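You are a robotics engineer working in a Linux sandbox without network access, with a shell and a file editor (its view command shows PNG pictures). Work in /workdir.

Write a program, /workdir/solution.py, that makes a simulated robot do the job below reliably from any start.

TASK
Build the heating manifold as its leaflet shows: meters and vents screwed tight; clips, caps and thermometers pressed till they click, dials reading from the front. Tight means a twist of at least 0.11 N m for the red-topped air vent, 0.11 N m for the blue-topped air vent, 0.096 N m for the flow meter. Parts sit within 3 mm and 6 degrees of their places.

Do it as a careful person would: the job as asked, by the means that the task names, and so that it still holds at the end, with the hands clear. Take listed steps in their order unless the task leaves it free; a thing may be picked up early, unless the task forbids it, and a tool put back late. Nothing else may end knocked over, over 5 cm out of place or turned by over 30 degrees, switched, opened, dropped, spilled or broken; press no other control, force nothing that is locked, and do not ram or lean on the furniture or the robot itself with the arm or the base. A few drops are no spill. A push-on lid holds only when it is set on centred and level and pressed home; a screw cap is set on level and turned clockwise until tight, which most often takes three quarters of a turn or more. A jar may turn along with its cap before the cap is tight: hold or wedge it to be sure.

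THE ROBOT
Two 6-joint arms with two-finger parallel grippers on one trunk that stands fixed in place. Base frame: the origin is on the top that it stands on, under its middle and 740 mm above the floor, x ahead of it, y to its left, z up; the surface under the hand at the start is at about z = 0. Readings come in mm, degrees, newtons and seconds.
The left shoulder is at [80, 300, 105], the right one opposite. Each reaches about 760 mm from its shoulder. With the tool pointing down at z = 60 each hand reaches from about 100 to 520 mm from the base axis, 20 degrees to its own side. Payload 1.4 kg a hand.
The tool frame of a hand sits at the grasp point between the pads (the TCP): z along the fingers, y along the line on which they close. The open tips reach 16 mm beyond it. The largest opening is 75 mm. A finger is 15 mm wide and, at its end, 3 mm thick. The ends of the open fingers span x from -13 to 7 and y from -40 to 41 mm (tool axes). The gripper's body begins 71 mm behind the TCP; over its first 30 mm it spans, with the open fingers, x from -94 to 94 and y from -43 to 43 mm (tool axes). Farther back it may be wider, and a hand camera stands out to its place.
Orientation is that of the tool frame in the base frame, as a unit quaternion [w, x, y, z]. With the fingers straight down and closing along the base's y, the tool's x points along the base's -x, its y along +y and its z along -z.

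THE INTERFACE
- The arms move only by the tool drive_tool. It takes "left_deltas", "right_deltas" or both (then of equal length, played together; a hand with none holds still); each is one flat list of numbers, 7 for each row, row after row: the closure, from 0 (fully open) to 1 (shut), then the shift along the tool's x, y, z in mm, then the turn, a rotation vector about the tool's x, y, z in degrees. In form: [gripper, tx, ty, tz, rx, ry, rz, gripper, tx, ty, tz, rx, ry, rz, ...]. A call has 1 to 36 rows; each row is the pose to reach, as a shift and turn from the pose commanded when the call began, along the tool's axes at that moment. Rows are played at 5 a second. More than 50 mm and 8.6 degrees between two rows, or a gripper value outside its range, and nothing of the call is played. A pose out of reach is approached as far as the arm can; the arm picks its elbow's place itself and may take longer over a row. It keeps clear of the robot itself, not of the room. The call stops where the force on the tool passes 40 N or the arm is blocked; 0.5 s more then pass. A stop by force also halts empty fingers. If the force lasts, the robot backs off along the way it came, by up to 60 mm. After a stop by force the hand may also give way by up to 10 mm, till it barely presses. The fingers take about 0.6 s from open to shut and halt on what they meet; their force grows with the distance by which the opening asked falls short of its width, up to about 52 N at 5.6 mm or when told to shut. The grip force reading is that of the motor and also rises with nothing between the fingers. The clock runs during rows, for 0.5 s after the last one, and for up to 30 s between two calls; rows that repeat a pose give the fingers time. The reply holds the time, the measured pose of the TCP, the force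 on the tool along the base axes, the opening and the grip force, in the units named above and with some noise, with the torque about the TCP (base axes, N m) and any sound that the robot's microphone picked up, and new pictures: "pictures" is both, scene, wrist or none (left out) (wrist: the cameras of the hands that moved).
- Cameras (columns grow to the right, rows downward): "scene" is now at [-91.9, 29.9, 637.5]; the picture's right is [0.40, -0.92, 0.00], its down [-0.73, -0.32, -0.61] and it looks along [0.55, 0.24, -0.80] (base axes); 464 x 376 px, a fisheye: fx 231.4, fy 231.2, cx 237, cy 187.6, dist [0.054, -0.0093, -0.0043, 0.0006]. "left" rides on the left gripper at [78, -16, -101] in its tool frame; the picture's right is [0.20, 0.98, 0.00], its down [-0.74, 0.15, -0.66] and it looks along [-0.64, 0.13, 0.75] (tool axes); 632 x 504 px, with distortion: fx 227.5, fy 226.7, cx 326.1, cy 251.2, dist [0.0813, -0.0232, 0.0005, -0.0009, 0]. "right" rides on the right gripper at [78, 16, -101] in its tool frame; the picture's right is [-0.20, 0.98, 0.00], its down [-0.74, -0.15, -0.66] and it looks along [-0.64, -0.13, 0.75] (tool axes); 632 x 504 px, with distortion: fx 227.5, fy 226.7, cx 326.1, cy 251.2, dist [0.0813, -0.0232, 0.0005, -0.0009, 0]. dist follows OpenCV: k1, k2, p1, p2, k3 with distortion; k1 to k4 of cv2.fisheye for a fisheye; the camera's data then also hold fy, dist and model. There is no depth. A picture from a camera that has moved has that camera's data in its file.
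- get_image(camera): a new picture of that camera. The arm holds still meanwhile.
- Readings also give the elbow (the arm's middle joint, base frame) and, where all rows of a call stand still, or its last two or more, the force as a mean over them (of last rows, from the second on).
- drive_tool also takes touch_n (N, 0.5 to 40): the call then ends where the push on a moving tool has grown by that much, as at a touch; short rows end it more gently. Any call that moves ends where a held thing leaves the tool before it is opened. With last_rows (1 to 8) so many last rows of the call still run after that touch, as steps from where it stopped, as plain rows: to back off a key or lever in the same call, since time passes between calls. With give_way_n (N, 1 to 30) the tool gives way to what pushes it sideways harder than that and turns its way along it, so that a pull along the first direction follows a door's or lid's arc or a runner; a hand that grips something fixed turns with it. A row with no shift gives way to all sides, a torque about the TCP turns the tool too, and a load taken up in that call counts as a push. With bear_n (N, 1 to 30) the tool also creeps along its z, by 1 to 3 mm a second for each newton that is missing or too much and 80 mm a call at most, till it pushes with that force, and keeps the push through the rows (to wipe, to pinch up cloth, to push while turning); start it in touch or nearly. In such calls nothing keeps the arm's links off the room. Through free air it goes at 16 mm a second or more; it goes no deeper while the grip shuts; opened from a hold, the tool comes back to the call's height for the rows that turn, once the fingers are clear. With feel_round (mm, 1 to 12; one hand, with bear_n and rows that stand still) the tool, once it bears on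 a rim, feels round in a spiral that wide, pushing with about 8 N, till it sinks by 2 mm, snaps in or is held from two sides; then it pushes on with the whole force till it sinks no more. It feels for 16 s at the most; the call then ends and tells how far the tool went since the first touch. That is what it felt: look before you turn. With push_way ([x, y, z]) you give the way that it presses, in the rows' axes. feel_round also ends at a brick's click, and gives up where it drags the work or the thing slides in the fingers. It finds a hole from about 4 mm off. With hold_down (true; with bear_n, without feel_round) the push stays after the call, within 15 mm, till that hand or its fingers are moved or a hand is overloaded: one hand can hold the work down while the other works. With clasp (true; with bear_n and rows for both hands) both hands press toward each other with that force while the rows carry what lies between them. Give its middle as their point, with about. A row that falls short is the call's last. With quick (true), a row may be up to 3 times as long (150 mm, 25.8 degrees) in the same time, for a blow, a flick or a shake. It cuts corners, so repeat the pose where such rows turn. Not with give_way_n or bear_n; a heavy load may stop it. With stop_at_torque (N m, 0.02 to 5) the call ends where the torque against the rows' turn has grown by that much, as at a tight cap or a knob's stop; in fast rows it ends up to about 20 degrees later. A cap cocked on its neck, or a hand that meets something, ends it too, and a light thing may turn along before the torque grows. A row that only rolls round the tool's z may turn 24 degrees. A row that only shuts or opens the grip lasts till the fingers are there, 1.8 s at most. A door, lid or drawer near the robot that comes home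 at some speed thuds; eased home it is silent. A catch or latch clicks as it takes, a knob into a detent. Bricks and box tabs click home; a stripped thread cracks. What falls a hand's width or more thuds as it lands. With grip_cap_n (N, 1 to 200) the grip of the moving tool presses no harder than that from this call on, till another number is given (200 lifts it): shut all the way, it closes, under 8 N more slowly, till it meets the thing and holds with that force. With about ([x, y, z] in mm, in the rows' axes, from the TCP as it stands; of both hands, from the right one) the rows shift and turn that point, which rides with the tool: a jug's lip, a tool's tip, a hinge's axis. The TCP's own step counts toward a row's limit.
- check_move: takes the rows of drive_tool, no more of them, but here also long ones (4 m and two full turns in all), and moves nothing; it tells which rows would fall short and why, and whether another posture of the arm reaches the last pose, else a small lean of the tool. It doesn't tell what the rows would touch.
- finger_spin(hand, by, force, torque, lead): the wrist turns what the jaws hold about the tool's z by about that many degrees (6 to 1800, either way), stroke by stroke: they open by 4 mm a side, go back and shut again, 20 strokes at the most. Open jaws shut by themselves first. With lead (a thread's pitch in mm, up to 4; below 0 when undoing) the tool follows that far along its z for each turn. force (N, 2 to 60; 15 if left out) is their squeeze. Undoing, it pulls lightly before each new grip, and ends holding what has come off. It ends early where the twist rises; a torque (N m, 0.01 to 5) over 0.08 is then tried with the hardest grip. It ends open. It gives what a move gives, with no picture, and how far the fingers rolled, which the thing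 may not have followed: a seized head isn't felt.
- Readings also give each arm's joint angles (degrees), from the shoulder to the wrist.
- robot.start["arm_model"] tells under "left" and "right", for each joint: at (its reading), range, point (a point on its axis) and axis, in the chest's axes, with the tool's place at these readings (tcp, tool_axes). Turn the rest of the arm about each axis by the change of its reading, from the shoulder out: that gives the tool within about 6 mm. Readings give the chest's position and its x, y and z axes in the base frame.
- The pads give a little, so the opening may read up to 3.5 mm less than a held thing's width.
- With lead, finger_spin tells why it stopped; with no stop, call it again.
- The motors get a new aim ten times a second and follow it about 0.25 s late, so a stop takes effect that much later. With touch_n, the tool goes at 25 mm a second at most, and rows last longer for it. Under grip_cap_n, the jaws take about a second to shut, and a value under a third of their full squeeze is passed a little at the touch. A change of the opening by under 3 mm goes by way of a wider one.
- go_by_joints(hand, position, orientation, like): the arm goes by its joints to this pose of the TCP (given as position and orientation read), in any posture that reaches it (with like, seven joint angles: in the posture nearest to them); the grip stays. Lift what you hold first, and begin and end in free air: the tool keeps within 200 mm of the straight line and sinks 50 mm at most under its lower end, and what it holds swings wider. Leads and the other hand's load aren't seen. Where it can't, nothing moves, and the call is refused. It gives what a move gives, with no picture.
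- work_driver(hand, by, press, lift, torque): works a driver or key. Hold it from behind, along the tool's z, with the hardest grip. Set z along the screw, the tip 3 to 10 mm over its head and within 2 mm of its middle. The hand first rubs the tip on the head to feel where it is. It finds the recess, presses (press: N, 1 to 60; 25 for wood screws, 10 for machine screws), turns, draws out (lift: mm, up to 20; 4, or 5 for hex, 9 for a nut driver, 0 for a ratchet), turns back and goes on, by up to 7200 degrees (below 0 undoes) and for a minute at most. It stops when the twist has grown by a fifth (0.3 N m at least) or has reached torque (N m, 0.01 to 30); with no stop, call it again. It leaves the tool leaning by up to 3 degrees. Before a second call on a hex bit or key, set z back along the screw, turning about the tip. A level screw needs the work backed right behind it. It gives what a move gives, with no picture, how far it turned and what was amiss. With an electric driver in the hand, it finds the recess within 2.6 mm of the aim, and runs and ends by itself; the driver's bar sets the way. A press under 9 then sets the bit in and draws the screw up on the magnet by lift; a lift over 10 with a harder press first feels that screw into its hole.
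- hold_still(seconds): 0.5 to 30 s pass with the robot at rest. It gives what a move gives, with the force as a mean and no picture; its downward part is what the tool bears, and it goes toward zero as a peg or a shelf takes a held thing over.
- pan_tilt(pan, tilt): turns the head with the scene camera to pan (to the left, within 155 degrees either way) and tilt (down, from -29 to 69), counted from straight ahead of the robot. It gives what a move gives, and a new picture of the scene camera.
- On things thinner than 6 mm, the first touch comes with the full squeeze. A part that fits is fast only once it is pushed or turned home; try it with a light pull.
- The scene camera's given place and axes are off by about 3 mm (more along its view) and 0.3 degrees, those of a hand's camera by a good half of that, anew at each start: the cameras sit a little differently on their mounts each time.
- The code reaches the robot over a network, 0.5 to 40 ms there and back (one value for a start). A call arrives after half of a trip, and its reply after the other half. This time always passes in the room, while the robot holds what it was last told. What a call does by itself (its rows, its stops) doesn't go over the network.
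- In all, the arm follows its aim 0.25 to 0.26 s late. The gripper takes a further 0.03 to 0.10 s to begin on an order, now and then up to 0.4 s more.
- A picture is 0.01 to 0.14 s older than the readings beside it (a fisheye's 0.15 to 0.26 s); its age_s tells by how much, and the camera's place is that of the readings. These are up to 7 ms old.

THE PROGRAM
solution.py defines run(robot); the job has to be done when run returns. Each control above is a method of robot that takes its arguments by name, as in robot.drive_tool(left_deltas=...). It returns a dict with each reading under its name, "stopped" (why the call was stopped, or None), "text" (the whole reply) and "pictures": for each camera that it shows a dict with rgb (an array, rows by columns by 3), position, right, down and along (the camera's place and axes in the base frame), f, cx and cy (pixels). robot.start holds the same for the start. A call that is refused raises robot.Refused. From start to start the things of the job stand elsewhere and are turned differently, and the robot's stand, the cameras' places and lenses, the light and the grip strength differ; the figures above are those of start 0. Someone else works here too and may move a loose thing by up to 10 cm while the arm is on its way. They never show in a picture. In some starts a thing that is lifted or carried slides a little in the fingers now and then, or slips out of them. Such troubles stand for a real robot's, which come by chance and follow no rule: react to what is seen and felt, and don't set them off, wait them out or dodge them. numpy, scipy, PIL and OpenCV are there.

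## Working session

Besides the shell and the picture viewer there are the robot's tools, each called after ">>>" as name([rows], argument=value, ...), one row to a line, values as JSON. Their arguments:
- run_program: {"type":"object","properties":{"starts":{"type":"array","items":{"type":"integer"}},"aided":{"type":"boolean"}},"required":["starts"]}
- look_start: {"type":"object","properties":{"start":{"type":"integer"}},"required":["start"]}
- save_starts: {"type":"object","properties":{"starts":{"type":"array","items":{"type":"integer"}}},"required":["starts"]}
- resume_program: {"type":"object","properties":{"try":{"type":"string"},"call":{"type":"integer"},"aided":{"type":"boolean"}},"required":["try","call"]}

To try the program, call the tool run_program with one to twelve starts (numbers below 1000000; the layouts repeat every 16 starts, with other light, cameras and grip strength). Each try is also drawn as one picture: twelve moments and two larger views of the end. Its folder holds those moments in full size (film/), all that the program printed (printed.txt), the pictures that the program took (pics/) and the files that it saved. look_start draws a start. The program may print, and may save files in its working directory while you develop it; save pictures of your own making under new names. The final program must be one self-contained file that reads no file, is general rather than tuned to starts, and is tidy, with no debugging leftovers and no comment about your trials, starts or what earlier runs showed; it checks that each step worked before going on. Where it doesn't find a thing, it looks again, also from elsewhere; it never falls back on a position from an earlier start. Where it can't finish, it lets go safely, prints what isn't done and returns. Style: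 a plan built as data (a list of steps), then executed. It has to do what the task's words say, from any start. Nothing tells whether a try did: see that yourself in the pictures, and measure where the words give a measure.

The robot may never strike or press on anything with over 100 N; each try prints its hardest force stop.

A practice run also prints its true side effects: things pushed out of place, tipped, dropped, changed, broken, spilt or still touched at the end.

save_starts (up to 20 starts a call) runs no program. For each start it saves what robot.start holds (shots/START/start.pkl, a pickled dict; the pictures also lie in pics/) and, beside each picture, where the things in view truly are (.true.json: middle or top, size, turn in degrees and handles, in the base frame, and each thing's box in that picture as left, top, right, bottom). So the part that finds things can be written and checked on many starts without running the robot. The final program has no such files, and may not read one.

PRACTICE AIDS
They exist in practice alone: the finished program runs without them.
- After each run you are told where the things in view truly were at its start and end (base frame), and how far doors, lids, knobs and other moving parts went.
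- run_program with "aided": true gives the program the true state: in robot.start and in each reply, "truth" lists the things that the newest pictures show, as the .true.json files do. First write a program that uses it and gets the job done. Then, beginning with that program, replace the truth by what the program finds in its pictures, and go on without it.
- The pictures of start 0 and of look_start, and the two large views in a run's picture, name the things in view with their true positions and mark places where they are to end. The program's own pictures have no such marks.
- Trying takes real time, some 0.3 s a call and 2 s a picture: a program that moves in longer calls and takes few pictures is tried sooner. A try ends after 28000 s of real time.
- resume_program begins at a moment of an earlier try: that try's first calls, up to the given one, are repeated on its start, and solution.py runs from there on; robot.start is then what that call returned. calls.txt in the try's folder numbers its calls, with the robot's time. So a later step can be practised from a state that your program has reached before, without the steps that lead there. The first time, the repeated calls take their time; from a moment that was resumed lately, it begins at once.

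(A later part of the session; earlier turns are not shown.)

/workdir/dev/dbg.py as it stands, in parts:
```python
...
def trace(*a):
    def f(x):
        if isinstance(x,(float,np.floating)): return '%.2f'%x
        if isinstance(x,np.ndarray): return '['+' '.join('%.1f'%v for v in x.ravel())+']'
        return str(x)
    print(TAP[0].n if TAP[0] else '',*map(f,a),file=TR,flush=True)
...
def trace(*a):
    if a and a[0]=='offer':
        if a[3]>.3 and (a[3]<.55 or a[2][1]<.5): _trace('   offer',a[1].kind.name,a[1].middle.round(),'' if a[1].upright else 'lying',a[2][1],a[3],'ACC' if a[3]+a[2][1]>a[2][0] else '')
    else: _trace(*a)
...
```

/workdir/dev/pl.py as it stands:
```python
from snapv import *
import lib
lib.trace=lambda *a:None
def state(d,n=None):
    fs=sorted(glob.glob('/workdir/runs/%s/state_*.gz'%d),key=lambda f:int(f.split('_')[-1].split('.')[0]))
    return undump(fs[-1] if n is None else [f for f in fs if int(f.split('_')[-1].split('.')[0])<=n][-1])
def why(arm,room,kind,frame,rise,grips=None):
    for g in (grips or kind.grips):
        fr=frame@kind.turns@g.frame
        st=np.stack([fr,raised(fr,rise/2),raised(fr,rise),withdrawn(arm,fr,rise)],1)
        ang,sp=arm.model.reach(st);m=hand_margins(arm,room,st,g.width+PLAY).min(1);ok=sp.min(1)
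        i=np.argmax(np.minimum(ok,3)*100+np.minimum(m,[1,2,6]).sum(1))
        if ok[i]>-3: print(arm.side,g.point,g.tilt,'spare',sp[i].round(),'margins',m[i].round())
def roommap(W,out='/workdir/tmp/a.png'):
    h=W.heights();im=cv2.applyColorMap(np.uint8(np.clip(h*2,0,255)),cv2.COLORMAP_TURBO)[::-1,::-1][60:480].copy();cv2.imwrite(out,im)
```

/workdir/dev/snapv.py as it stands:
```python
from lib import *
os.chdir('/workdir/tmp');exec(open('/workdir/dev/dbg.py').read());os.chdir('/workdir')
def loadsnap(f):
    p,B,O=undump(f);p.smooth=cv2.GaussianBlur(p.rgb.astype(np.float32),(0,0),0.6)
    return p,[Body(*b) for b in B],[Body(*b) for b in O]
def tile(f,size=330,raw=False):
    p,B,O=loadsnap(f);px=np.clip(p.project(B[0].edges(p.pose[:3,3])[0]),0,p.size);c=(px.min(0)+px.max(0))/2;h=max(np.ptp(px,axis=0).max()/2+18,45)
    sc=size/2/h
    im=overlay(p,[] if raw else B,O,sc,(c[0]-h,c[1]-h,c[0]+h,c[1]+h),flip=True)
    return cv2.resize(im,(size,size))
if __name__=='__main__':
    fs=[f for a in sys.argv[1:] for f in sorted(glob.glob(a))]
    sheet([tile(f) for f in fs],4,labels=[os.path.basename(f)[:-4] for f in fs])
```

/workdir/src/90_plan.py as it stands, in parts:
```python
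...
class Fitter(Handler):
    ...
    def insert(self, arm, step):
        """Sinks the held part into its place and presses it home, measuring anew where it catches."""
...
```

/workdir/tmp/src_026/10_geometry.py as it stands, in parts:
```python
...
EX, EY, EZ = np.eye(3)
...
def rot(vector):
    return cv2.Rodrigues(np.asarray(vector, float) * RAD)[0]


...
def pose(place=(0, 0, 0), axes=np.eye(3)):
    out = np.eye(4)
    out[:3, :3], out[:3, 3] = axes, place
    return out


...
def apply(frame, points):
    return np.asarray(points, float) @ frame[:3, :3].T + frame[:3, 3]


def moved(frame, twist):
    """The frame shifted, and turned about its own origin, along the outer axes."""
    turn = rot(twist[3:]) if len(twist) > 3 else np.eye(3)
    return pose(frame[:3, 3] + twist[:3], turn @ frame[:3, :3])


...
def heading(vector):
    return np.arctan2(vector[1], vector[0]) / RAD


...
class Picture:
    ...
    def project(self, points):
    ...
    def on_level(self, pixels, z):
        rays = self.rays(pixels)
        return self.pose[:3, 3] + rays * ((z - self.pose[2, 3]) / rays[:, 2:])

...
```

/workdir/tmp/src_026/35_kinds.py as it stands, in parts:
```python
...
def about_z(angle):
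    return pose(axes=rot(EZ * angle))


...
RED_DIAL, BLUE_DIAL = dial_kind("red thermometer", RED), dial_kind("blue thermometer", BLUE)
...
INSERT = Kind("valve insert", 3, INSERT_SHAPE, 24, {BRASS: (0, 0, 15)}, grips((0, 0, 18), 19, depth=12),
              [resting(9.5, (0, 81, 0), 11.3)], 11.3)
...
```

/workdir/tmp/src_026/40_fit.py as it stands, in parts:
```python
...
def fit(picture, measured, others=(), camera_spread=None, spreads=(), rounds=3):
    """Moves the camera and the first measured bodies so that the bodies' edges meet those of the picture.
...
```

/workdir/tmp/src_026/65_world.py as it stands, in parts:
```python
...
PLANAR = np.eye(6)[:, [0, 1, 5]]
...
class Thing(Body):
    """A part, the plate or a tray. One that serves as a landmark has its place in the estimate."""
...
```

```bash
cd /workdir; export OMP_NUM_THREADS=1 OPENBLAS_NUM_THREADS=1; cat > /tmp/q.py <<'E'
import sys;sys.path.insert(0,'/workdir/dev')
from pl import *
k=INSERT
for n in (426,431,434,444,461,465,469):
    p,B,O=loadsnap('/workdir/runs/027_start158/snaps/%04d_spot.pkl'%n);O=[b for b in O if b.held]
    part=Thing(k.shape,B[0].pose,k);pix=p.project(part.middle);res=[]
    for tilt in (81,125,133,141,149):
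        R=rot(EY*tilt);h=-(k.outline@R.T)[:,2].min();best=(0,)
        for yaw in range(0,360,30):
            fr=about_z(yaw)@pose(EZ*h,R);m=apply(fr,k.middle);part.pose=moved(fr,p.on_level(pix,m[2])[0]-m)
            s=fit(p,[part],O,None,[PLANAR*[3,3,8]])[2][0]
            best=max(best,(round(s,2),round(heading(part.pose[:,2]))))
        res.append((tilt,float(best[0]),best[1]))
    print(n,res)
for kk,t in ((INSERT,141),(RED_DIAL,53.7),(RED_DIAL,90)):
    R=rot(EY*t);z=(kk.outline@R.T)[:,2];print(kk.name,t,-z.min(),kk.middle,(R@kk.middle)[2]-z.min())
E
python /tmp/q.py; python - <<'E'
import glob,re,collections,numpy as np
D=collections.defaultdict(list);G=collections.defaultdict(list)
for f in sorted(glob.glob('/workdir/runs/02[1-367]*/trace.txt')):
    seq=[]
    for l in list(open(f))+['0 ####  x on the']:
        w=l.split()
        if len(w)<2: continue
        if w[1]=='confirm': seq.append(float(w[2]))
        elif w[1] in('####','turning','TROUBLE','==') and seq: D[step].append((max(seq),len(seq),f.split('/')[-2]));seq=[]
        if w[1]=='####': step=l.split(' on the')[0].split()[-1]
        if w[1]=='gauge': G[step].append((max(map(float,l.split('[')[1].split(']')[0].split()))/10,f.split('/')[-2][-6:],w[0]))
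for k in D: print(k,len(D[k]),sorted(D[k])[:4],'\n    gauge',[(round(a,2),b,c) for a,b,c in sorted(G[k])[:6]])
E
```

```text
426 [(81, 0.39, 122), (125, 0.38, 86), (133, 0.46, -20), (141, 0.55, -1), (149, 0.51, 2)]
431 [(81, 0.36, 3), (125, 0.34, 32), (133, 0.35, 2), (141, 0.41, 4), (149, 0.49, 6)]
434 [(81, 0.33, 29), (125, 0.32, 1), (133, 0.34, 1), (141, 0.4, 2), (149, 0.45, 4)]
444 [(81, 0.32, 30), (125, 0.39, 3), (133, 0.41, -1), (141, 0.49, -1), (149, 0.46, 4)]
461 [(81, 0.39, -89), (125, 0.52, -54), (133, 0.49, -30), (141, 0.52, -41), (149, 0.47, 28)]
465 [(81, 0.38, 35), (125, 0.45, -151), (133, 0.46, 24), (141, 0.53, 13), (149, 0.56, 7)]
469 [(81, 0.38, 30), (125, 0.39, 1), (133, 0.43, 1), (141, 0.48, 2), (149, 0.56, 4)]
valve insert 141 23.140789970162697 [ 0.   0.  14.2] 12.10531731747371
red thermometer 53.7 3.6266772701183214 [ 0.   0.  16.5] 13.394894720305443
red thermometer 90 19.9 [ 0.   0.  16.5] 19.9
bar 73 [(0.41, 1, '023_start34'), (0.41, 1, '027_start145'), (0.42, 1, '022_start31'), (0.42, 1, '026_start129')] 
    gauge [(0.33, 'tart43', '39'), (0.36, 'art145', '56'), (0.37, 'art143', '63'), (0.37, 'tart42', '81'), (0.38, 'art138', '48'), (0.38, 'art143', '46')]
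clip 144 [(0.61, 1, '021_start49'), (0.61, 1, '022_start65'), (0.61, 1, '027_start146'), (0.62, 1, '026_start128')] 
    gauge [(0.51, 'art158', '96'), (0.53, 'tart65', '116'), (0.54, 'art158', '140'), (0.55, 'art133', '95'), (0.56, 'art146', '127'), (0.56, 'tart49', '120')]
meter 216 [(0.2, 3, '023_start45'), (0.28, 3, '023_start45'), (0.59, 1, '026_start134'), (0.6, 1, '021_start43')] 
    gauge [(0.48, 'art155', '288'), (0.49, 'art151', '174'), (0.51, 'art137', '158'), (0.52, 'art153', '157'), (0.52, 'tart31', '240'), (0.53, 'art143', '164')]
insert 105 [(0.2, 1, '022_start30'), (0.27, 1, '022_start29'), (0.33, 1, '022_start30'), (0.35, 1, '022_start65')] 
    gauge [(0.3, 'art158', '475'), (0.31, 'art158', '484'), (0.41, 'art128', '432'), (0.41, 'art128', '474'), (0.44, 'art160', '400'), (0.45, 'art143', '385')]
cap 98 [(0.66, 1, '027_start149'), (0.71, 1, '022_start65'), (0.72, 1, '022_start28'), (0.72, 1, '027_start151')] 
    gauge [(0.56, 'tart48', '524'), (0.57, 'art151', '468'), (0.57, 'art158', '1019'), (0.57, 'art158', '924'), (0.58, 'art158', '805'), (0.58, 'art158', '911')]
vent 124 [(0.55, 1, '026_start129'), (0.58, 1, '026_start128'), (0.59, 1, '022_start65'), (0.59, 1, '022_start65')] 
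    gauge [(0.44, 'art155', '565'), (0.47, 'art155', '497'), (0.47, 'tart43', '475'), (0.47, 'tart65', '487'), (0.48, 'art141', '557'), (0.49, 'art129', '511')]
thermometer 62 [(0.77, 1, '027_start145'), (0.78, 1, '026_start131'), (0.79, 1, '027_start155'), (0.8, 1, '023_start34')] 
    gauge [(0.58, 'art155', '632'), (0.58, 'tart48', '695'), (0.59, 'tart43', '610'), (0.6, 'art152', '670'), (0.61, 'art144', '631'), (0.62, 'art128', '752')]
```

```bash
cd /workdir; wc -l src/*.py; cat dev/mk.sh; cat src/35_kinds.py
```

```text
   129 src/10_geometry.py
   147 src/20_shapes.py
    93 src/30_models.py
    92 src/35_kinds.py
   140 src/40_fit.py
   149 src/45_view.py
   189 src/50_kinematics.py
   164 src/60_arm.py
   179 src/65_world.py
   265 src/70_finding.py
   238 src/75_planning.py
   185 src/80_looking.py
   212 src/85_handling.py
   307 src/90_plan.py
  2489 total
#!/bin/bash
cd /workdir; cat src/*.py "$@" > solution.py; python -c "import ast;ast.parse(open('solution.py').read())"


# ---------------------------------------------------------------------------
# Kinds of parts: how each may rest and be gripped
# ---------------------------------------------------------------------------

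TILTS = np.arange(-105, 106, 7.5)
SIDEWAYS = np.array([-105, -90, -75, 60, 75, 90, 105])


def about_z(angle):
    return pose(axes=rot(EZ * angle))


def resting(height, turn=(0, 0, 0), middle=0.0):
    """A part's pose over a point of a level surface; the point of its axis at middle is at that height."""
    return pose(EZ * height, rot(turn)) @ pose(-EZ * middle)


class Grip:
    """A way to hold a part: the fingertips at a point of it, turned about its axis and tilted."""

    def __init__(self, point, width, turn, tilt, depth, cost):
        self.point, self.width, self.tilt, self.depth = np.array(point, float), width, tilt, depth
        self.frame = pose(point, turn @ rot(-EY * tilt) @ DOWN) @ pose(-EZ * depth)
        self.cost = cost + ((tilt - 12) / 25) ** 2


def grips(point, width, spins=(0,), tilts=TILTS, depth=8.0, cost=0.0, roll=0):
    return [Grip(point, width, rot(EX * roll) @ rot(EZ * spin), tilt, depth, cost) for spin in spins for tilt in tilts]


def shallow_grips(point, width):
    """Grips for a lying part whose fingertips keep well off the table."""
    return grips(point, width, tilts=SIDEWAYS, depth=12, cost=2)


class Kind:
    """A kind of part, of which the kit has count. It looks the same at so many turns about its z, sinks so far
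    into a tray's hole, and is spotted by its signs: a point of it for each telling material. It is plainly
    there where a picture shows the share plain of its edges."""

    def __init__(self, name, count, shape, turns, signs, holds, rests=(), sink=0.0, load=0.0, plain=0.52):
        self.name, self.count, self.shape, self.signs = name, count, shape, signs
        self.grips, self.sink, self.load, self.plain = holds, sink, load, plain
        self.turns = np.array([about_z(360 * i / turns) for i in range(turns)])
        self.round = turns > 2
        self.rests = [np.eye(4), *rests]
        self.outline = Body(shape, np.eye(4)).edges(EZ * 1e3)[0]
        self.middle = (self.outline.min(0) + self.outline.max(0)) / 2
        self.radius = norm(self.outline - self.middle).max()
        self.hull = self.outline[np.unique(np.round(self.outline / 5), axis=0, return_index=True)[1]]


def bar_kind(name, colour, port_top, port_width):
    """A bar is held by its sides. A lying one is shifted by its middle outlet and port, and stood up by that port."""
    holds = grips((0, 0, 36), 32, (0, 180), np.arange(-15, 23, 7.5), 3)
    for side in (-1, 1):
        for depth in (9, 17):
            holds += grips((0, 0, port_top / 2), port_top, (0, 180), (-15, 0, 15, 30), depth, depth / 4, 90 * side)
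        holds += grips((0, -3.5 * side, port_top - 2), port_width, (-90 * side,), (45, 52.5), 13.5, cost=45)
    rests = [resting(16.5, (90 * side, 0, 0), 35) for side in (-1, 1)]
    return Kind(name, 1, bar_shape(colour), 1, {colour: (-143, 0, 38)}, holds, rests, 12, load=0.5, plain=0.38)


def vent_kind(name, colour):
    holds = grips((0, 0, 37), 27) + grips((0, 0, 44), 27, cost=0.5) + shallow_grips((0, 0, 37), 27)
    signs = {colour: (0, 0, 53), BRASS: (0, 0, 32)}
    return Kind(name, 1, vent_shape(colour), 24, signs, holds, [resting(13.9, (0, 90, 0), 30)], 8)


def dial_kind(name, colour):
    holds = grips((0, 0, 27), 40, np.arange(0, 360, 15), np.arange(-45, 61, 15))
    return Kind(name, 1, dial_shape(colour), 1, {colour: (0, 0, 28)}, holds, sink=12)


RED_BAR, BLUE_BAR = bar_kind("red bar", RED, 61, 24), bar_kind("blue bar", BLUE, 66, 25)
RED_VENT, BLUE_VENT = vent_kind("red vent", RED), vent_kind("blue vent", BLUE)
RED_DIAL, BLUE_DIAL = dial_kind("red thermometer", RED), dial_kind("blue thermometer", BLUE)
CLIP = Kind("clip", 4, clip_shape(), 2, {BLACK: (0, 0, 35)},
            grips((0, 0, 33), 45, depth=3) + grips((0, 0, 42), 45, cost=1) + grips((0, 20, 36), 18, (90, 270), cost=6),
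            [resting(22.4, (90, 0, 0), 25), resting(9, (0, 90, 0), 25), resting(24.8, (180, 0, 0), 25)])
METER = Kind("flow meter", 3, METER_SHAPE, 24, {RED: (0, 0, 21)},
             grips((0, 0, 21), 21, depth=9) + grips((0, 0, 42), 13, cost=1.5) + shallow_grips((0, 0, 21), 21),
             [resting(10.7, (0, 95, 0), 27.4)], 8)
INSERT = Kind("valve insert", 3, INSERT_SHAPE, 24, {BRASS: (0, 0, 15)}, grips((0, 0, 18), 19, depth=12),
              [resting(9.5, (0, 81, 0), 11.3)], 11.3)
CAP = Kind("valve cap", 3, CAP_SHAPE, 24, {BLUE: (0, 0, 17)},
           grips((0, 0, 17), 32, depth=9) + shallow_grips((0, 0, 17), 32),
           [resting(16, (0, 90, 0), 15), resting(15, (180, 0, 0), 15)])
BARS, VENTS, DIALS = [RED_BAR, BLUE_BAR], [RED_VENT, BLUE_VENT], [RED_DIAL, BLUE_DIAL]
KINDS = [*BARS, CLIP, METER, INSERT, CAP, *VENTS, *DIALS]
```

```bash
cd /workdir; cat src/80_looking.py
```

```text
# ---------------------------------------------------------------------------
# Going about and looking
# ---------------------------------------------------------------------------


class Trouble(Exception):
    """Something did not go as planned."""


def reaching(arm, place, tilt, roll, lean=0):
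    """A tool pose at a place: tilted away from the arm's base, leaning sideways and rolled about itself."""
    turn = rot(EZ * heading(np.array(place) - arm.kin.base)) @ rot(-EY * tilt) @ rot(EX * lean)
    return pose(place, turn @ rot(EZ * roll) @ DOWN)


class Lookout:
    """The poses from which a hand's camera can survey the table, and what it sees from them."""

    def __init__(self, arm):
        self.arm, self.lens = arm, Picture(arm.robot.start["pictures"][arm.side])
        self.lens.pose = arm.camera_pose()
        self.blind = cv2.dilate(np.uint8(View(self.lens, arm.bodies()).masked), np.ones((31, 31))) > 0
        self.lens.pose = np.eye(4)
        random = np.random.default_rng(0)
        draws = random.uniform((-100, 170, 140, -5, -100, -30), (100, 600, 220, 35, 100, 30), (3000, 6))
        self.frames = np.array([reaching(arm, arm.kin.base + rot(EZ * bearing) @ (reach, 0, z), *turns)
                                for bearing, reach, z, *turns in draws])
        self.frames = self.frames[(arm.model.reach(self.frames)[1] > 10) & (self.frames[:, 1, 3] * arm.sign > -150)]

    def clarity(self, frames, points):
        """How well each point shows from each tool pose, from 0 to 1."""
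        cameras = frames @ self.arm.model.camera
        rays = points - cameras[:, None, :3, 3]
        pixels = self.lens.project(rays @ cameras[:, :3, :3])
        u, v = np.clip(pixels, 0, self.lens.size - 1).astype(int).transpose(2, 0, 1)
        shown = self.lens.inside(pixels, 25) & ~self.blind[v, u]
        return shown * np.clip((500 - norm(rays)) / 200, 0, 1) * np.clip((-unit(rays)[..., 2] - 0.45) / 0.35, 0, 1)

    def best(self, room, values):
        """The highest of these values that a free pose has, and that pose."""
        order = np.argsort(-values)[:150]
        free = (hand_margins(self.arm, room, self.frames[order], FULL_OPENING) >= 18).all(-1)
        best = order[free.argmax()]
        return values[best] * free.any(), self.frames[best]

    def overlooking(self, room, points, worth):
        """The pose that shows most of what is worth seeing."""
        return self.best(room, self.clarity(self.frames, points) @ worth)

    def beside(self, room, point, eyes):
        """The pose that shows a point from nearest by, and from another side than these eyes did."""
        rays = (self.frames @ self.arm.model.camera)[:, :3, 3] - point
        new = (unit(rays) @ unit(np.array(eyes) - point).T).max(1) < 0.92
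        return self.best(room, self.clarity(self.frames, point[None])[:, 0] * new / norm(rays))


class Scout:
    """Two arms that take turns, and the cameras."""

    def __init__(self, robot):
        self.robot, self.world = robot, World()
        self.arms = [Arm(robot, side, self.world.estimate) for side in ("left", "right")]
        self.head, self.lookouts = Head(self.world.estimate), {arm: Lookout(arm) for arm in self.arms}

    def in_view_of(self, arm):
        if arm.held:
            arm.held.pose = arm.pose @ arm.in_hand
        return arm.bodies() + [arm.held] * bool(arm.held)

    def view(self, picture):
        return View(picture, [body for arm in self.arms for body in arm.links() + self.in_view_of(arm)])

    def look(self, arm):
        """A picture from a hand, located by the landmarks in it."""
        arm.model.unsettle()
        picture = arm.picture()
        self.world.locate(picture, arm, self.in_view_of(arm))
        return picture

    def overview(self):
        view = self.view(self.head.take(self.robot.pan_tilt(pan=0, tilt=55)))
        if self.world.plate:
            self.world.locate(view.picture, self.head, view.robot)
        return view

    def travel(self, arm, goal, then=None):
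        """Takes the hand through free air to a pose, and then straight on to another."""
        for other in self.arms:
            if other is not arm and goal is not arm.parking:
                self.park(other)
        arm.model.unsettle()
        corners, lack = free_way(arm, self.world.room(), arm.model.angles_for(goal))
        if lack > 0.3: trace("lack", lack, arm.pose[:3, 3], goal[:3, 3])
        path = arm.paced(corners)
        if not (arm.follow(path) if then is None else arm.arrive(path + arm.line(then, 15, goal))):
            raise Trouble("the arm was stopped on its way")

    def park(self, arm):
        if not arm.parked:
            self.travel(arm, arm.parking)

    def sides(self, arm, point):
        """Pictures of a point: from where the hand is, and then from other sides, in case it glares."""
        eyes = []
        for _ in range(3):
            if eyes:
                value, frame = self.lookouts[arm].beside(self.world.room(), point, eyes)
                if not value:
                    return
                arm.opening = FULL_OPENING
                self.travel(arm, frame)
            picture = self.look(arm)
            eyes.append(picture.pose[:3, 3])
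            yield picture

    def survey(self):
        """Finds the kit, learns where the arms truly are by looking at it, and finds the parts."""
        world = self.world
        views = [self.view(self.head.take(self.robot.start))]
        for arm in self.arms:
            self.park(arm)
        overview = self.overview()
        find_kit(world, [*views, overview])
        if not world.locate(overview.picture, self.head, overview.robot):
            raise Trouble("the plate and the trays are not to be seen")
        world.mark(world.plate, [0.01] * 3)
        map_clutter(world, [*views, overview])
        views = []
        for arm in self.arms[::-1]:
            for place, tilt, roll in CHECK_VIEWS:
                place = apply(world.plate.pose, np.array(place) * [1, arm.sign, 1])
                frames = np.array([reaching(arm, place, more, roll * arm.sign) for more in range(tilt, 70, 2)])
                able = (arm.model.reach(frames)[1] > 5) & (hand_margins(arm, world.room(), frames, FULL_OPENING) > 12).all(-1)
                if able.any():
                    self.travel(arm, frames[able.argmax()])
                    views.append(self.view(self.look(arm)))
            views.append(self.overview())
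        overview.picture.pose = self.head.camera_pose()
        self.hunt([overview, *views])

    def hunt(self, views):
        """Looks for the missing parts in these views, then in an overview, and then from one place after another."""
        world, search = self.world, Search(self.world)
        world.searching, unseen, arm = True, np.ones(CELLS)[::5, ::5], None
        points = np.dstack([GRID[::5, ::5], unseen * 20])
        try:
            for count in range(HUNT_VIEWS + 1):
                map_clutter(world, views)
                search.demand = max(1 - 0.03 * count, 0.7)
                search.add(views)
                if not world.missing() or count == HUNT_VIEWS:
                    break
                if not count:
                    for parking in self.arms:
                        self.park(parking)
                    views = [self.overview()]
                    overview = views[0]
                    continue
                interest = search.interest(overview)
                if world.last_seen is not None:
                    away = norm(GRID - world.last_seen[:2])
                    interest = interest * (1 + 5 * (away < 130)) + 10 * (away < 40)
                worth = (interest[::5, ::5] * unseen).ravel()
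                chosen = np.argsort(-worth)[:500]
                offers = [(*lookout.overlooking(world.room(), points.reshape(-1, 3)[chosen], worth[chosen]), lookout)
                          for lookout in self.lookouts.values()]
                _, frame, lookout = max(offers, key=lambda offer: offer[0] * (1.5 if offer[2].arm is arm else 1))
                arm = lookout.arm
                arm.opening = FULL_OPENING
                trace("hunt", [kind.name for kind in world.missing()], arm.side, frame[:3, 3], len(search.doubtful))
                self.travel(arm, frame)
                views = [self.view(self.look(arm))]
                unseen *= 1 - 0.9 * lookout.clarity(frame[None], points.reshape(-1, 3)).reshape(unseen.shape)
            map_clutter(world, [])
            keep_views(search)
        finally:
            world.searching = False


# Views of the kit that show an arm's errors: a place over the plate on the arm's side, a least tilt and a roll.
CHECK_VIEWS = [((-90, 380, 170), 0, 0), ((20, 330, 165), 15, -50), ((-30, 250, 140), 5, 60), ((0, 100, 140), 10, -80),
               ((20, 0, 130), 15, 80)]
HUNT_VIEWS = 15
```

```bash
cd /workdir; cat src/85_handling.py
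```

```text
# ---------------------------------------------------------------------------
# Picking up, carrying and setting down
# ---------------------------------------------------------------------------

EMPTY = 5.0


def aligned(frame, goal, kind):
    """Of the poses in which a part is at the goal, the one nearest to its present pose."""
    if kind.round:
        return pose(goal[:3, 3], swing(frame[:3, 2], goal[:3, 2]) @ frame[:3, :3])
    return min(goal @ kind.turns, key=lambda option: norm(twist_to(frame, option)[3:]))


def holding_pose(arm, goal):
    """The tool's pose at which the held part is at the goal."""
    return aligned(arm.pose @ arm.in_hand, goal, arm.held.kind) @ inv(arm.in_hand)


def height_over(arm, goal):
    """How far the held part is above the goal."""
    return (arm.pose @ arm.in_hand)[2, 3] - goal[2, 3]


def true_grip(arm):
    """The grip in which an arm holds its part by now."""
    grip = copy.copy(arm.grip)
    grip.frame = inv(arm.in_hand)
    return grip


class Handler(Scout):
    """Moves loose parts."""

    def spot(self, arm, part, near):
        """Measures the place of a part that is about to be gripped, from above it or with the fingers near it."""
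        before, picture = part.pose, self.look(arm)
        support = self.world.sight(picture, part, 1.5 if near else 3, arm.bodies())
        snap("spot", picture, [part], self.world.things + arm.bodies())
        trace("spot", support, twist_to(before, part.pose))
        if support < 0.47 and not near and part.kind not in BARS:
            support = self.recognise(arm, part, picture)
        if support < (0.22 if near else 0.33):
            part.pose = before
            self.world.lose(part, in_vain=True)
            raise Trouble(f"the {part.kind.name} is not where it was seen")

    def recognise(self, arm, part, picture):
        """Tries each way in which a faint part may rest, keeps the one best confirmed and tells its edge support."""
        world, kind, view = self.world, part.kind, self.view(picture)
        view.reset([thing for thing in world.things if thing is not part], world.field)
        pixel, ground = picture.project(part.middle), max(apply(part.pose, kind.hull)[:, 2].min(), 0)
        frames, offers = [part.pose], [(0, 0, part.pose)]
        for frame in poses_of(kind):
            middle = apply(frame, kind.middle)
            frames.append(moved(frame, picture.on_level(pixel, ground + middle[2])[0] - middle))
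        for frame in frames:
            part.pose = frame
            support = world.sight(picture, part, 3, arm.bodies())
            gain, area = view.gains(part)[:, 0]
            share = gain / max(area, 30)
            if share > (0.2 if world.missed(part) else 0.6):
                offers.append((support + share / 2 + 0.04 * (frame is frames[0]), support, part.pose))
        _, support, part.pose = max(offers, key=lambda offer: offer[0])
        trace("recognise", support, twist_to(frames[0], part.pose), np.array(sorted(offer[0] * 10 for offer in offers)[::-1][:4]))
        return support

    def pick(self, transfer):
        """Grips a part and lifts it clear."""
        arm, grip, part = transfer.arm, transfer.grip, transfer.part
        relative = inv(part.pose) @ transfer.start
        arm.opening = grip.width + PLAY
        hover = withdrawn(arm, transfer.start, LIFT)
        self.travel(arm, hover, hover)
        self.spot(arm, part, near=False)
        if norm(twist_to(transfer.start, part.pose @ relative) * [1, 1, 1, 0.6, 0.6, 0.6]) > 8:
            raise Trouble(f"the {part.kind.name} has shifted")
        arm.come_down(part.pose @ relative, LIFT, 2)
        self.spot(arm, part, near=True)
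        if norm(twist_to(arm.pose, part.pose @ relative)[:3] * [1, 1, 0.5]) > 2.8:
            arm.come_down(part.pose @ relative, 6, 2)
        if norm(twist_to(arm.pose, part.pose @ relative)[:3]) > 8:
            self.world.lose(part, in_vain=True)
            raise Trouble(f"the fingers do not get round the {part.kind.name}")
        arm.open_to(0, grip_cap_n=200)
        trace("shut", arm.width, twist_to(arm.pose, part.pose @ relative))
        if abs(arm.width - grip.width) > 4:
            arm.open_to(max(grip.width, arm.width) + PLAY)
            self.world.lose(part, in_vain=True)
            raise Trouble(f"the fingers did not close on the {part.kind.name}")
        arm.held, arm.grip, part.held, arm.model.load = part, grip, True, part.kind.load
        arm.in_hand = self.squeezed(inv(arm.pose) @ part.pose, relative, transfer)
        arm.withdraw(LIFT + 20 * part.kind.load)
        self.check_hold(arm)

    @staticmethod
    def squeezed(in_hand, relative, transfer):
        """A part's pose in the hand once the closing pads have centred and squared it."""
        kind = transfer.part.kind
        across = unit(in_hand[1, :3] * [1, 1, 0]) if kind.round or kind in DIALS else relative[:3, 1]
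        point = apply(in_hand @ relative, EZ * transfer.grip.depth)
        return pose(point * [1, 0, 1], swing(in_hand[:3, :3] @ across, EY)) @ pose(-point) @ in_hand

    def let_go(self, arm):
        """Takes the part out of the arm's care, and returns it."""
        part = arm.held
        part.pose = arm.pose @ arm.in_hand
        arm.held, part.held, arm.model.load = None, False, 0
        return part

    def check_hold(self, arm):
        if arm.width < EMPTY:
            part = self.let_go(arm)
            self.world.lose(part)
            raise Trouble(f"the {part.kind.name} slipped out of the fingers")

    def gauge(self, arm):
        """Measures how the part sits in the hand. Tells whether it has slid."""
        self.check_hold(arm)
        part, picture, before, fits = arm.held, self.look(arm), arm.in_hand, []
        tool = arm.pose

        def measure(in_hand, slide, turns):
            part.pose = tool @ in_hand
            shifts = np.vstack([tool[:3, :3] * [slide, 0.3, slide], np.zeros((3, 3))])
            turning = screws(apply(tool, EZ * 8), tool[:3, :3].T, part.pose[:3, 3]) * turns
            return self.world.measure(picture, part, np.c_[shifts, turning], arm.bodies())

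        for slide in (2, 5, 10):
            support = measure(before, slide, (0.3, 2 * slide, 0.4))
            fits.append((support - slide / 150, part.pose))
            if support > part.kind.plain:
                break
        if part.kind in BARS and max(one[0] for one in fits) < 0.25:
            for swung, swivelled in itertools.product(range(-60, 61, 20), (-15, 0, 15)):
                measure(pose(EZ * 8, rot(EY * swung)) @ pose(-EZ * 8) @ before @ about_z(swivelled), 3, (7, 10, 7))
                fits.append((measure(inv(tool) @ part.pose, 3, (4, 6, 4)) - 0.08, part.pose))
        support, part.pose = max(fits, key=lambda one: one[0])
        snap("gauge", picture, [part], self.world.things + arm.bodies())
        trace("gauge", np.array([one[0] * 10 for one in fits[:3]] + [support * 10] * (len(fits) > 3)), twist_to(before, inv(tool) @ part.pose))
        if support < 0.25:
            raise Trouble(f"the {part.kind.name} is not to be made out in the hand")
        shift, sight = part.pose[:3, 3] - (tool @ before)[:3, 3], unit(part.middle - picture.pose[:3, 3])
        if norm(shift) < 3.5 and part.kind not in BARS:
            part.pose = moved(part.pose, -0.6 * (shift @ sight) * sight)
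        arm.in_hand = inv(tool) @ part.pose
        if part.kind in VENTS:
            self.check_colour(part, View(picture, arm.bodies()))
        return norm(twist_to(before, arm.in_hand)) > 5

    def check_colour(self, vent, view):
        """A lying vent may have hidden its top, so the two may have been taken for each other."""
        trace("colour", vent.kind.name, redness(vent, [view]))
        if redness(vent, [view]) * (1 if vent.kind is RED_VENT else -1) < -40:
            for other in self.world.parts[:]:
                if other.kind in VENTS and other is not vent and not other.fitted:
                    self.world.lose(other)
            raise Trouble("the vent in the hand has the other colour")

    def bring(self, arm, goal, entry):
        """Brings the held part to just above where it enters its place; goal() tells that place."""
        kind, grip = arm.held.kind, arm.grip
        for _ in range(3):
            (cost,), (tool,) = grip_costs(arm, self.world.room(), kind, goal(), entry + 10, [grip])
            if not np.isfinite(cost):
                raise Trouble(f"the {kind.name} cannot be set in as it is held")
            self.travel(arm, withdrawn(arm, tool, entry + 10), raised(tool, entry + 10))
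            if not self.gauge(arm):
                break
            grip = true_grip(arm)
            arm.withdraw(8)
        arm.come_down(raised(holding_pose(arm, goal()), entry + 2.5), 6, 0.7)
        self.check_hold(arm)

    def release(self, arm, rise=LIFT):
        """Opens the fingers and takes the hand away. Returns the part."""
        arm.ease()
        part = self.let_go(arm)
        arm.open_to(max(arm.grip.width, arm.width) + PLAY)
        arm.withdraw(rise)
        return part

    def set_down(self, arm, goal):
        """Sets the held part down at a stopover."""
        self.bring(arm, lambda: goal, 2)
        arm.follow(arm.line(raised(holding_pose(arm, goal), -2.5 - 4 * arm.held.kind.load), 2))
        trace("down", height_over(arm, goal))
        part = self.release(arm)
        part.pose = aligned(part.pose, goal, part.kind)

    def put_aside(self, arm):
        """Sets the held part down wherever there is room, by feel, and forgets where it is."""
        room, part, grip = self.world.room(), arm.held, true_grip(arm)
        part.pose = arm.pose @ arm.in_hand
        offers = [grip_costs(arm, room, part.kind, stop, LIFT, [grip]) for stop in stopovers(room, part)]
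        if not offers:
            raise Trouble(f"there is no room to put the {part.kind.name} down")
        _, (tool,) = min(offers, key=lambda offer: offer[0][0])
        self.travel(arm, withdrawn(arm, tool, 30))
        arm.follow(arm.line(raised(tool, 12), 10) + arm.line(raised(tool, -4), 3, raised(tool, 12)))
        self.world.lose(self.release(arm))

    def clear(self, arm):
        """Gets a hand clear of the work, and empty."""
        if arm.held and arm.width < EMPTY:
            self.world.lose(self.let_go(arm))
        if arm.pose[2, 3] < 170:
            arm.withdraw(min(170 - arm.pose[2, 3], 45))
        if arm.held:
            self.put_aside(arm)
```

```bash
cd /workdir; cat src/90_plan.py
```

```text
# ---------------------------------------------------------------------------
# The leaflet as a list of steps, and how a step is carried out
# ---------------------------------------------------------------------------

SET, CLICK, SCREW = "set in", "pressed till it clicks", "screwed tight"


@dataclass(eq=False)
class Step:
    """A part goes to a place (x, y, z, yaw) on the plate or on a bar. It begins to enter at the height entry
    over that place, and stands at the height proud till it is fastened."""

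    kind: Kind
    base: Kind
    place: tuple
    entry: float
    proud: float
    fastening: str

    @property
    def height(self):
        """How high it stands over its place when the hand first lets go of it."""
        return self.proud if self.fastening == SCREW else 0

    def __str__(self):
        return f"{self.kind.name} on the {self.base.name if self.base else 'plate'}, {self.fastening}"


PLAN = [
    Step(RED_BAR, None, (48, 0, 12, -90), 11, 0, SET),
    Step(BLUE_BAR, None, (-48, 0, 12, -90), 11, 0, SET),
    *(Step(CLIP, None, (x, y, 20, 90), 43, 3, CLICK) for x in (48, -48) for y in (85, -85)),
    *(Step(METER, RED_BAR, (x, 0, 53, 0), 8, 5, SCREW) for x in (0, -50, 50)),
    *(Step(INSERT, BLUE_BAR, (x, 0, 53, 0), 13, 0, SET) for x in (0, -50, 50)),
    *(Step(CAP, BLUE_BAR, (x, 0, 57, 0), 27, 3, CLICK) for x in (0, -50, 50)),
    Step(RED_VENT, RED_BAR, (121, 0, 53, 0), 8, 5, SCREW),
    Step(BLUE_VENT, BLUE_BAR, (121, 0, 53, 0), 8, 5, SCREW),
    Step(RED_DIAL, RED_BAR, (-121, 0, 53, 0), 21, 6, CLICK),
    Step(BLUE_DIAL, BLUE_BAR, (-121, 0, 53, 0), 21, 6, CLICK),
]
ATTEMPTS = 10
PITCH, SLIPPING_TWIST, TIGHT_TWIST = 1.5, 750, 0.15


def offset_from(seat, part):
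    return twist_to(aligned(part.pose, seat, part.kind), part.pose)


def sits_right(offset):
    return norm(offset[:2]) < 3.5 and abs(offset[2]) < 4 and norm(offset[3:]) < 5


class Fitter(Handler):
    """Carries out the steps."""

    def __init__(self, robot):
        super().__init__(robot)
        self.placed, self.penalties, self.chosen = {}, {}, None

    def seat(self, step):
        bars = {part.kind: part for part in self.placed.values()}
        return (bars[step.base] if step.base else self.world.plate).pose @ level_pose(*step.place)

    def carry_out(self, step):
        self.penalties = {}
        for attempt in range(ATTEMPTS):
            self.chosen = None
            try:
                if attempt:
                    self.recover(step)
                if step not in self.placed:
                    self.record(step, self.in_place(step) or self.install(step))
                if step.fastening == SCREW:
                    self.tighten(step)
                return
            except Trouble as trouble:
                print(f"{step}: {trouble}")
                trace("TROUBLE", trouble)
                for choice, penalty in ((self.chosen.arm, 1), (self.chosen.grip, 3)) if self.chosen else ():
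                    self.penalties[choice] = self.penalties.get(choice, 0) + penalty
        raise Trouble("it did not work in several attempts")

    def recover(self, step):
        """Clears the hands and finds what has gone missing. A part that was lost over its seat may sit there."""
        world, busy = self.world, [arm for arm in self.arms if not arm.parked]
        for arm in busy:
            self.clear(arm)
        if busy and step.kind in world.missing() and norm((world.last_seen - self.seat(step)[:3, 3])[:2]) < 60:
            part = Thing(step.kind.shape, self.seat(step), step.kind)
            if self.inspect(busy[0], part, step, step.proud)[0] > part.kind.plain:
                world.parts.append(part)
        if world.missing():
            self.hunt([self.view(self.look(arm)) for arm in busy])

    def next_transfer(self, step):
        """The cheapest transfer of a fitting part toward the seat, or else of a part that is in its way."""
        world, seat = self.world, self.seat(step)
        loose = [part for part in world.parts if not part.fitted]
        parts = [part for part in loose if part.kind is step.kind]
        parts = [part for part in parts if norm(part.pose[:3, 3] - seat[:3, 3]) < 30] or parts

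        def way(part, *without):
            return choose_transfer(self.arms, world.room([part, *without]), part, seat, step.entry + 10, self.penalties)

        transfers = [transfer for transfer in map(way, parts) if transfer]
        if transfers:
            return min(transfers, key=lambda transfer: transfer.cost)
        for part, other in itertools.product(parts, loose):
            near = min(norm(other.middle - part.middle) - part.kind.radius, norm(other.middle - seat[:3, 3]))
            if other is not part and near < 170 and way(part, other):
                transfer = choose_clearing(self.arms, world.room([other]), other, [part.middle, seat[:3, 3]])
                if transfer:
                    return transfer
        for part in parts:
            world.lose(part, in_vain=True)
        raise Trouble(f"no {step.kind.name} is within reach" if parts else f"no {step.kind.name} is to be found")

    def install(self, step):
        """Fetches a part, by way of stopovers if need be, sets it in and looks whether it has stayed there."""
        for _ in range(8):
            transfer = self.chosen = self.next_transfer(step)
            arm = transfer.arm
            trace("==", transfer.part.kind.name, transfer.part.middle, arm.side, transfer.grip.tilt, transfer.cost, transfer.final or transfer.goal[:3, 3])
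            self.pick(transfer)
            if transfer.final:
                break
            self.set_down(arm, transfer.goal)
        else:
            raise Trouble("the part does not get nearer to its seat")
        self.loosen_marks()
        self.bring(arm, lambda: self.seat(step), step.entry)
        self.insert(arm, step)
        part = self.release(arm)
        support, error = self.inspect(arm, part, step, step.height)
        if support < 0.8 * part.kind.plain:
            self.world.lose(part)
            raise Trouble(f"the {part.kind.name} has not stayed in its place")
        if step.fastening != CLICK and not sits_right(error):
            raise Trouble(f"the {part.kind.name} does not sit right")
        return part

    def in_place(self, step):
        """A part that has come to sit in its place, though that did not go as planned."""
        seat = raised(self.seat(step), step.height)
        return next((part for part in self.world.parts if part.kind is step.kind and step.fastening != CLICK
                     and sits_right(offset_from(seat, part))), None)

    def record(self, step, part):
        """Notes that a part is in its place. A bar is a landmark from now on."""
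        part.fitted, self.placed[step] = True, part
        if part.kind in BARS:
            self.world.mark(part, [1, 1, 0.5])
        else:
            part.pose = aligned(part.pose, raised(self.seat(step), step.height), part.kind)

    def loosen_marks(self):
        """Work on the bars shifts them a little."""
        for part in self.placed.values():
            if part.kind in BARS:
                self.world.mark(part, [0.7, 0.7, 0.3])

    def insert(self, arm, step):
        """Sinks the held part into its place and presses it home, measuring anew where it catches."""
        for _ in range(3):
            seat, arm.heard = self.seat(step), ""
            if self.sink(arm, step, seat) and self.press(arm, step, seat):
                return
            self.check_hold(arm)
            arm.ease()
            arm.follow(arm.line(raised(arm.pose, step.entry + 10 - height_over(arm, seat)), 6))
            self.gauge(arm)
            arm.come_down(raised(holding_pose(arm, self.seat(step)), step.entry + 2.5), 6, 0.7)
        raise Trouble("the part does not go in")

    def sink(self, arm, step, seat):
        """Lowers the part in stages too short to push hard, and stirs it where it catches. Tells whether it is in."""
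        tool, stalls, height = holding_pose(arm, seat), 0, height_over(arm, seat)
        inside = {SET: step.entry / 2, CLICK: step.proud + 4, SCREW: step.proud}[step.fastening]
        home = arm.model.angles_for(tool)
        give = twist_to(tool, arm.model.tool_pose(home + arm.pushing(home, seat[:3, 3], -EZ)))
        while height > inside + 0.4 * stalls and "snap" not in arm.heard:
            if stalls > 2:
                return False
            if stalls:
                stage = moved(raised(tool, height), give / -give[2] * (3.5 + 4 * step.kind.load))
            else:
                stage = raised(tool, max(height - 8 - 4 * step.kind.load, step.proud - 3))
            circle = [moved(stage, rot(EZ * angle) @ EX * (1.5 + 1.5 * stalls)) for angle in range(0, 450, 45)]
            arm.follow(arm.line(stage, 2.5) + [arm.model.angles_for(frame) for frame in [*circle, stage] * (stalls > 0)])
            stalls = stalls + 1 if height - height_over(arm, seat) < (1.2 if stalls else 3) else 0
            height = height_over(arm, seat)
            trace("sink", stalls, twist_to(tool, arm.pose))
            self.check_hold(arm)
        return True

    def press(self, arm, step, seat):
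        """Presses the part down, and harder till it clicks if it has to. Tells whether it is home."""
        clicks = step.fastening == CLICK
        home = arm.model.angles_for(raised(holding_pose(arm, seat), 0 if clicks else step.proud))
        for force in (10, 15, 20, 26) if clicks else (5 + 8 * step.kind.load,):
            aim = home + arm.pushing(home, seat[:3, 3], -EZ * force)
            arm.send([(arm.aim + aim) / 2, aim, aim])
            trace("press", force, twist_to(holding_pose(arm, seat), arm.pose), arm.heard.strip())
            if not clicks or "snap" in arm.heard:
                return True
        return False

    def inspect(self, arm, part, step, height):
        """Looks at a part that should stand at this height over its seat: how plain it is, and how far off."""
        spread = PLANAR * [2, 2, 0.8] if part.kind in BARS else np.diag([1.5, 1.5, 2.5, 1, 1, 0 if part.spun else 1])
        findings = []
        for picture in self.sides(arm, apply(self.seat(step), part.kind.middle)):
            seat = raised(self.seat(step), height)
            part.pose = aligned(part.pose, seat, part.kind)
            support = self.world.measure(picture, part, spread, arm.bodies())
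            offset = offset_from(seat, part)
            findings.append((support > part.kind.plain and sits_right(offset), support, offset, part.pose))
            snap("confirm", picture, [part], self.world.things + arm.bodies())
            trace("confirm", support, offset, true_error(self, part, seat))
            if findings[-1][0]:
                break
        _, support, offset, part.pose = max(findings, key=lambda finding: finding[:2])
        return support, offset

    def tighten(self, step):
        """Turns a part clockwise, stroke by stroke, till it is tight, with a grip that slips before the thread suffers."""
        part = self.placed[step]
        stroke = self.chosen = choose_stroke(self.arms, self.world.room([part]), part, self.penalties)
        if not stroke:
            raise Trouble("there is no room to turn the part")
        arm, grip, seat = stroke.arm, stroke.grip, self.seat(step)
        trace("turning", arm.side, grip.tilt, stroke.span, stroke.cost)
        arm.opening = grip.width + PLAY
        hover = withdrawn(arm, stroke.start, LIFT)
        self.travel(arm, hover, hover)
        self.look(arm)
        relative, seat = pose(-part.pose[:3, 3]) @ stroke.start, self.seat(step)
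        height = part.pose[2, 3] - seat[2, 3]

        def swung(angle, lower=0.0):
            return pose(seat[:3, 3] + EZ * (height - lower), rot(-EZ * angle)) @ relative

        def arc(start, end, stride, lower=0.0):
            angles = np.linspace(start, end, int(abs(end - start) / stride) + 2)[1:]
            return [arm.model.angles_for(swung(angle, lower)) for angle in angles]

        arm.come_down(swung(0), LIFT, 1.5)
        turned, stopped, testing, idle, squeeze = 0, False, False, [0.1], SLIPPING_TWIST / grip.width
        while turned < 1800:
            arm.open_to(0, grip_cap_n=squeeze)
            if abs(arm.width - grip.width) > 4:
                break
            testing = not testing and (stopped or height <= 0)
            if testing:
                arm.follow(arc(0, 15, 3), 1)
            else:
                stopped = not arm.follow(arc(0, stroke.span, 7.6, 1.5), 0, stop_at_torque=0.2)
            twist, angle = arm.reply[arm.side + "_torque"][2], -twist_to(swung(0), arm.pose)[5]
            trace(" turn", turned, angle, stopped, twist * 100, twist_to(swung(angle), arm.pose)[:3], arm.width, true_error(self, part, seat))
            arm.open_to(grip.width + PLAY)
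            turned, height = turned + max(angle, 10), max(height - PITCH * angle / 360, 0)
            part.pose = raised(part.pose, seat[2, 3] + height - part.pose[2, 3])
            if testing and twist > np.median(idle) + TIGHT_TWIST:
                arm.follow(arc(angle, angle, 8))
                arm.withdraw(LIFT)
                support, error = self.inspect(arm, part, step, 0)
                if support > part.kind.plain and error[2] > 3.5:
                    raise Trouble("the part binds before it is home")
                part.pose = aligned(part.pose, self.seat(step), part.kind)
                return
            squeeze *= 1.15 if testing else 1
            if height > 1 and not (stopped or testing):
                idle.append(twist)
            arm.follow(arc(angle, 0, 8.2), 0)
        arm.open_to(grip.width + PLAY)
        raise Trouble("the part does not get tight")

    def finish(self):
        """Lets go of whatever is held and takes the hands away."""
        for arm in self.arms:
            try:
                if arm.held and arm.width > EMPTY:
                    arm.withdraw(45)
                    self.put_aside(arm)
                elif arm.pose[2, 3] < 140:
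                    arm.withdraw(30)
                self.park(arm)
            except Trouble as trouble:
                print(f"{arm.side} arm: {trouble}")


def run(robot):
    fitter, left = Fitter(robot), list(PLAN)
    try:
        fitter.survey()
        while left:
            fitter.carry_out(left[0])
            left.pop(0)
    except (Trouble, robot.Refused) as trouble:
        print(f"Stopping: {trouble}")
    fitter.finish()
    for step in left:
        print(f"Not done: {step}")
    if not left:
        print("The manifold is built.")
```

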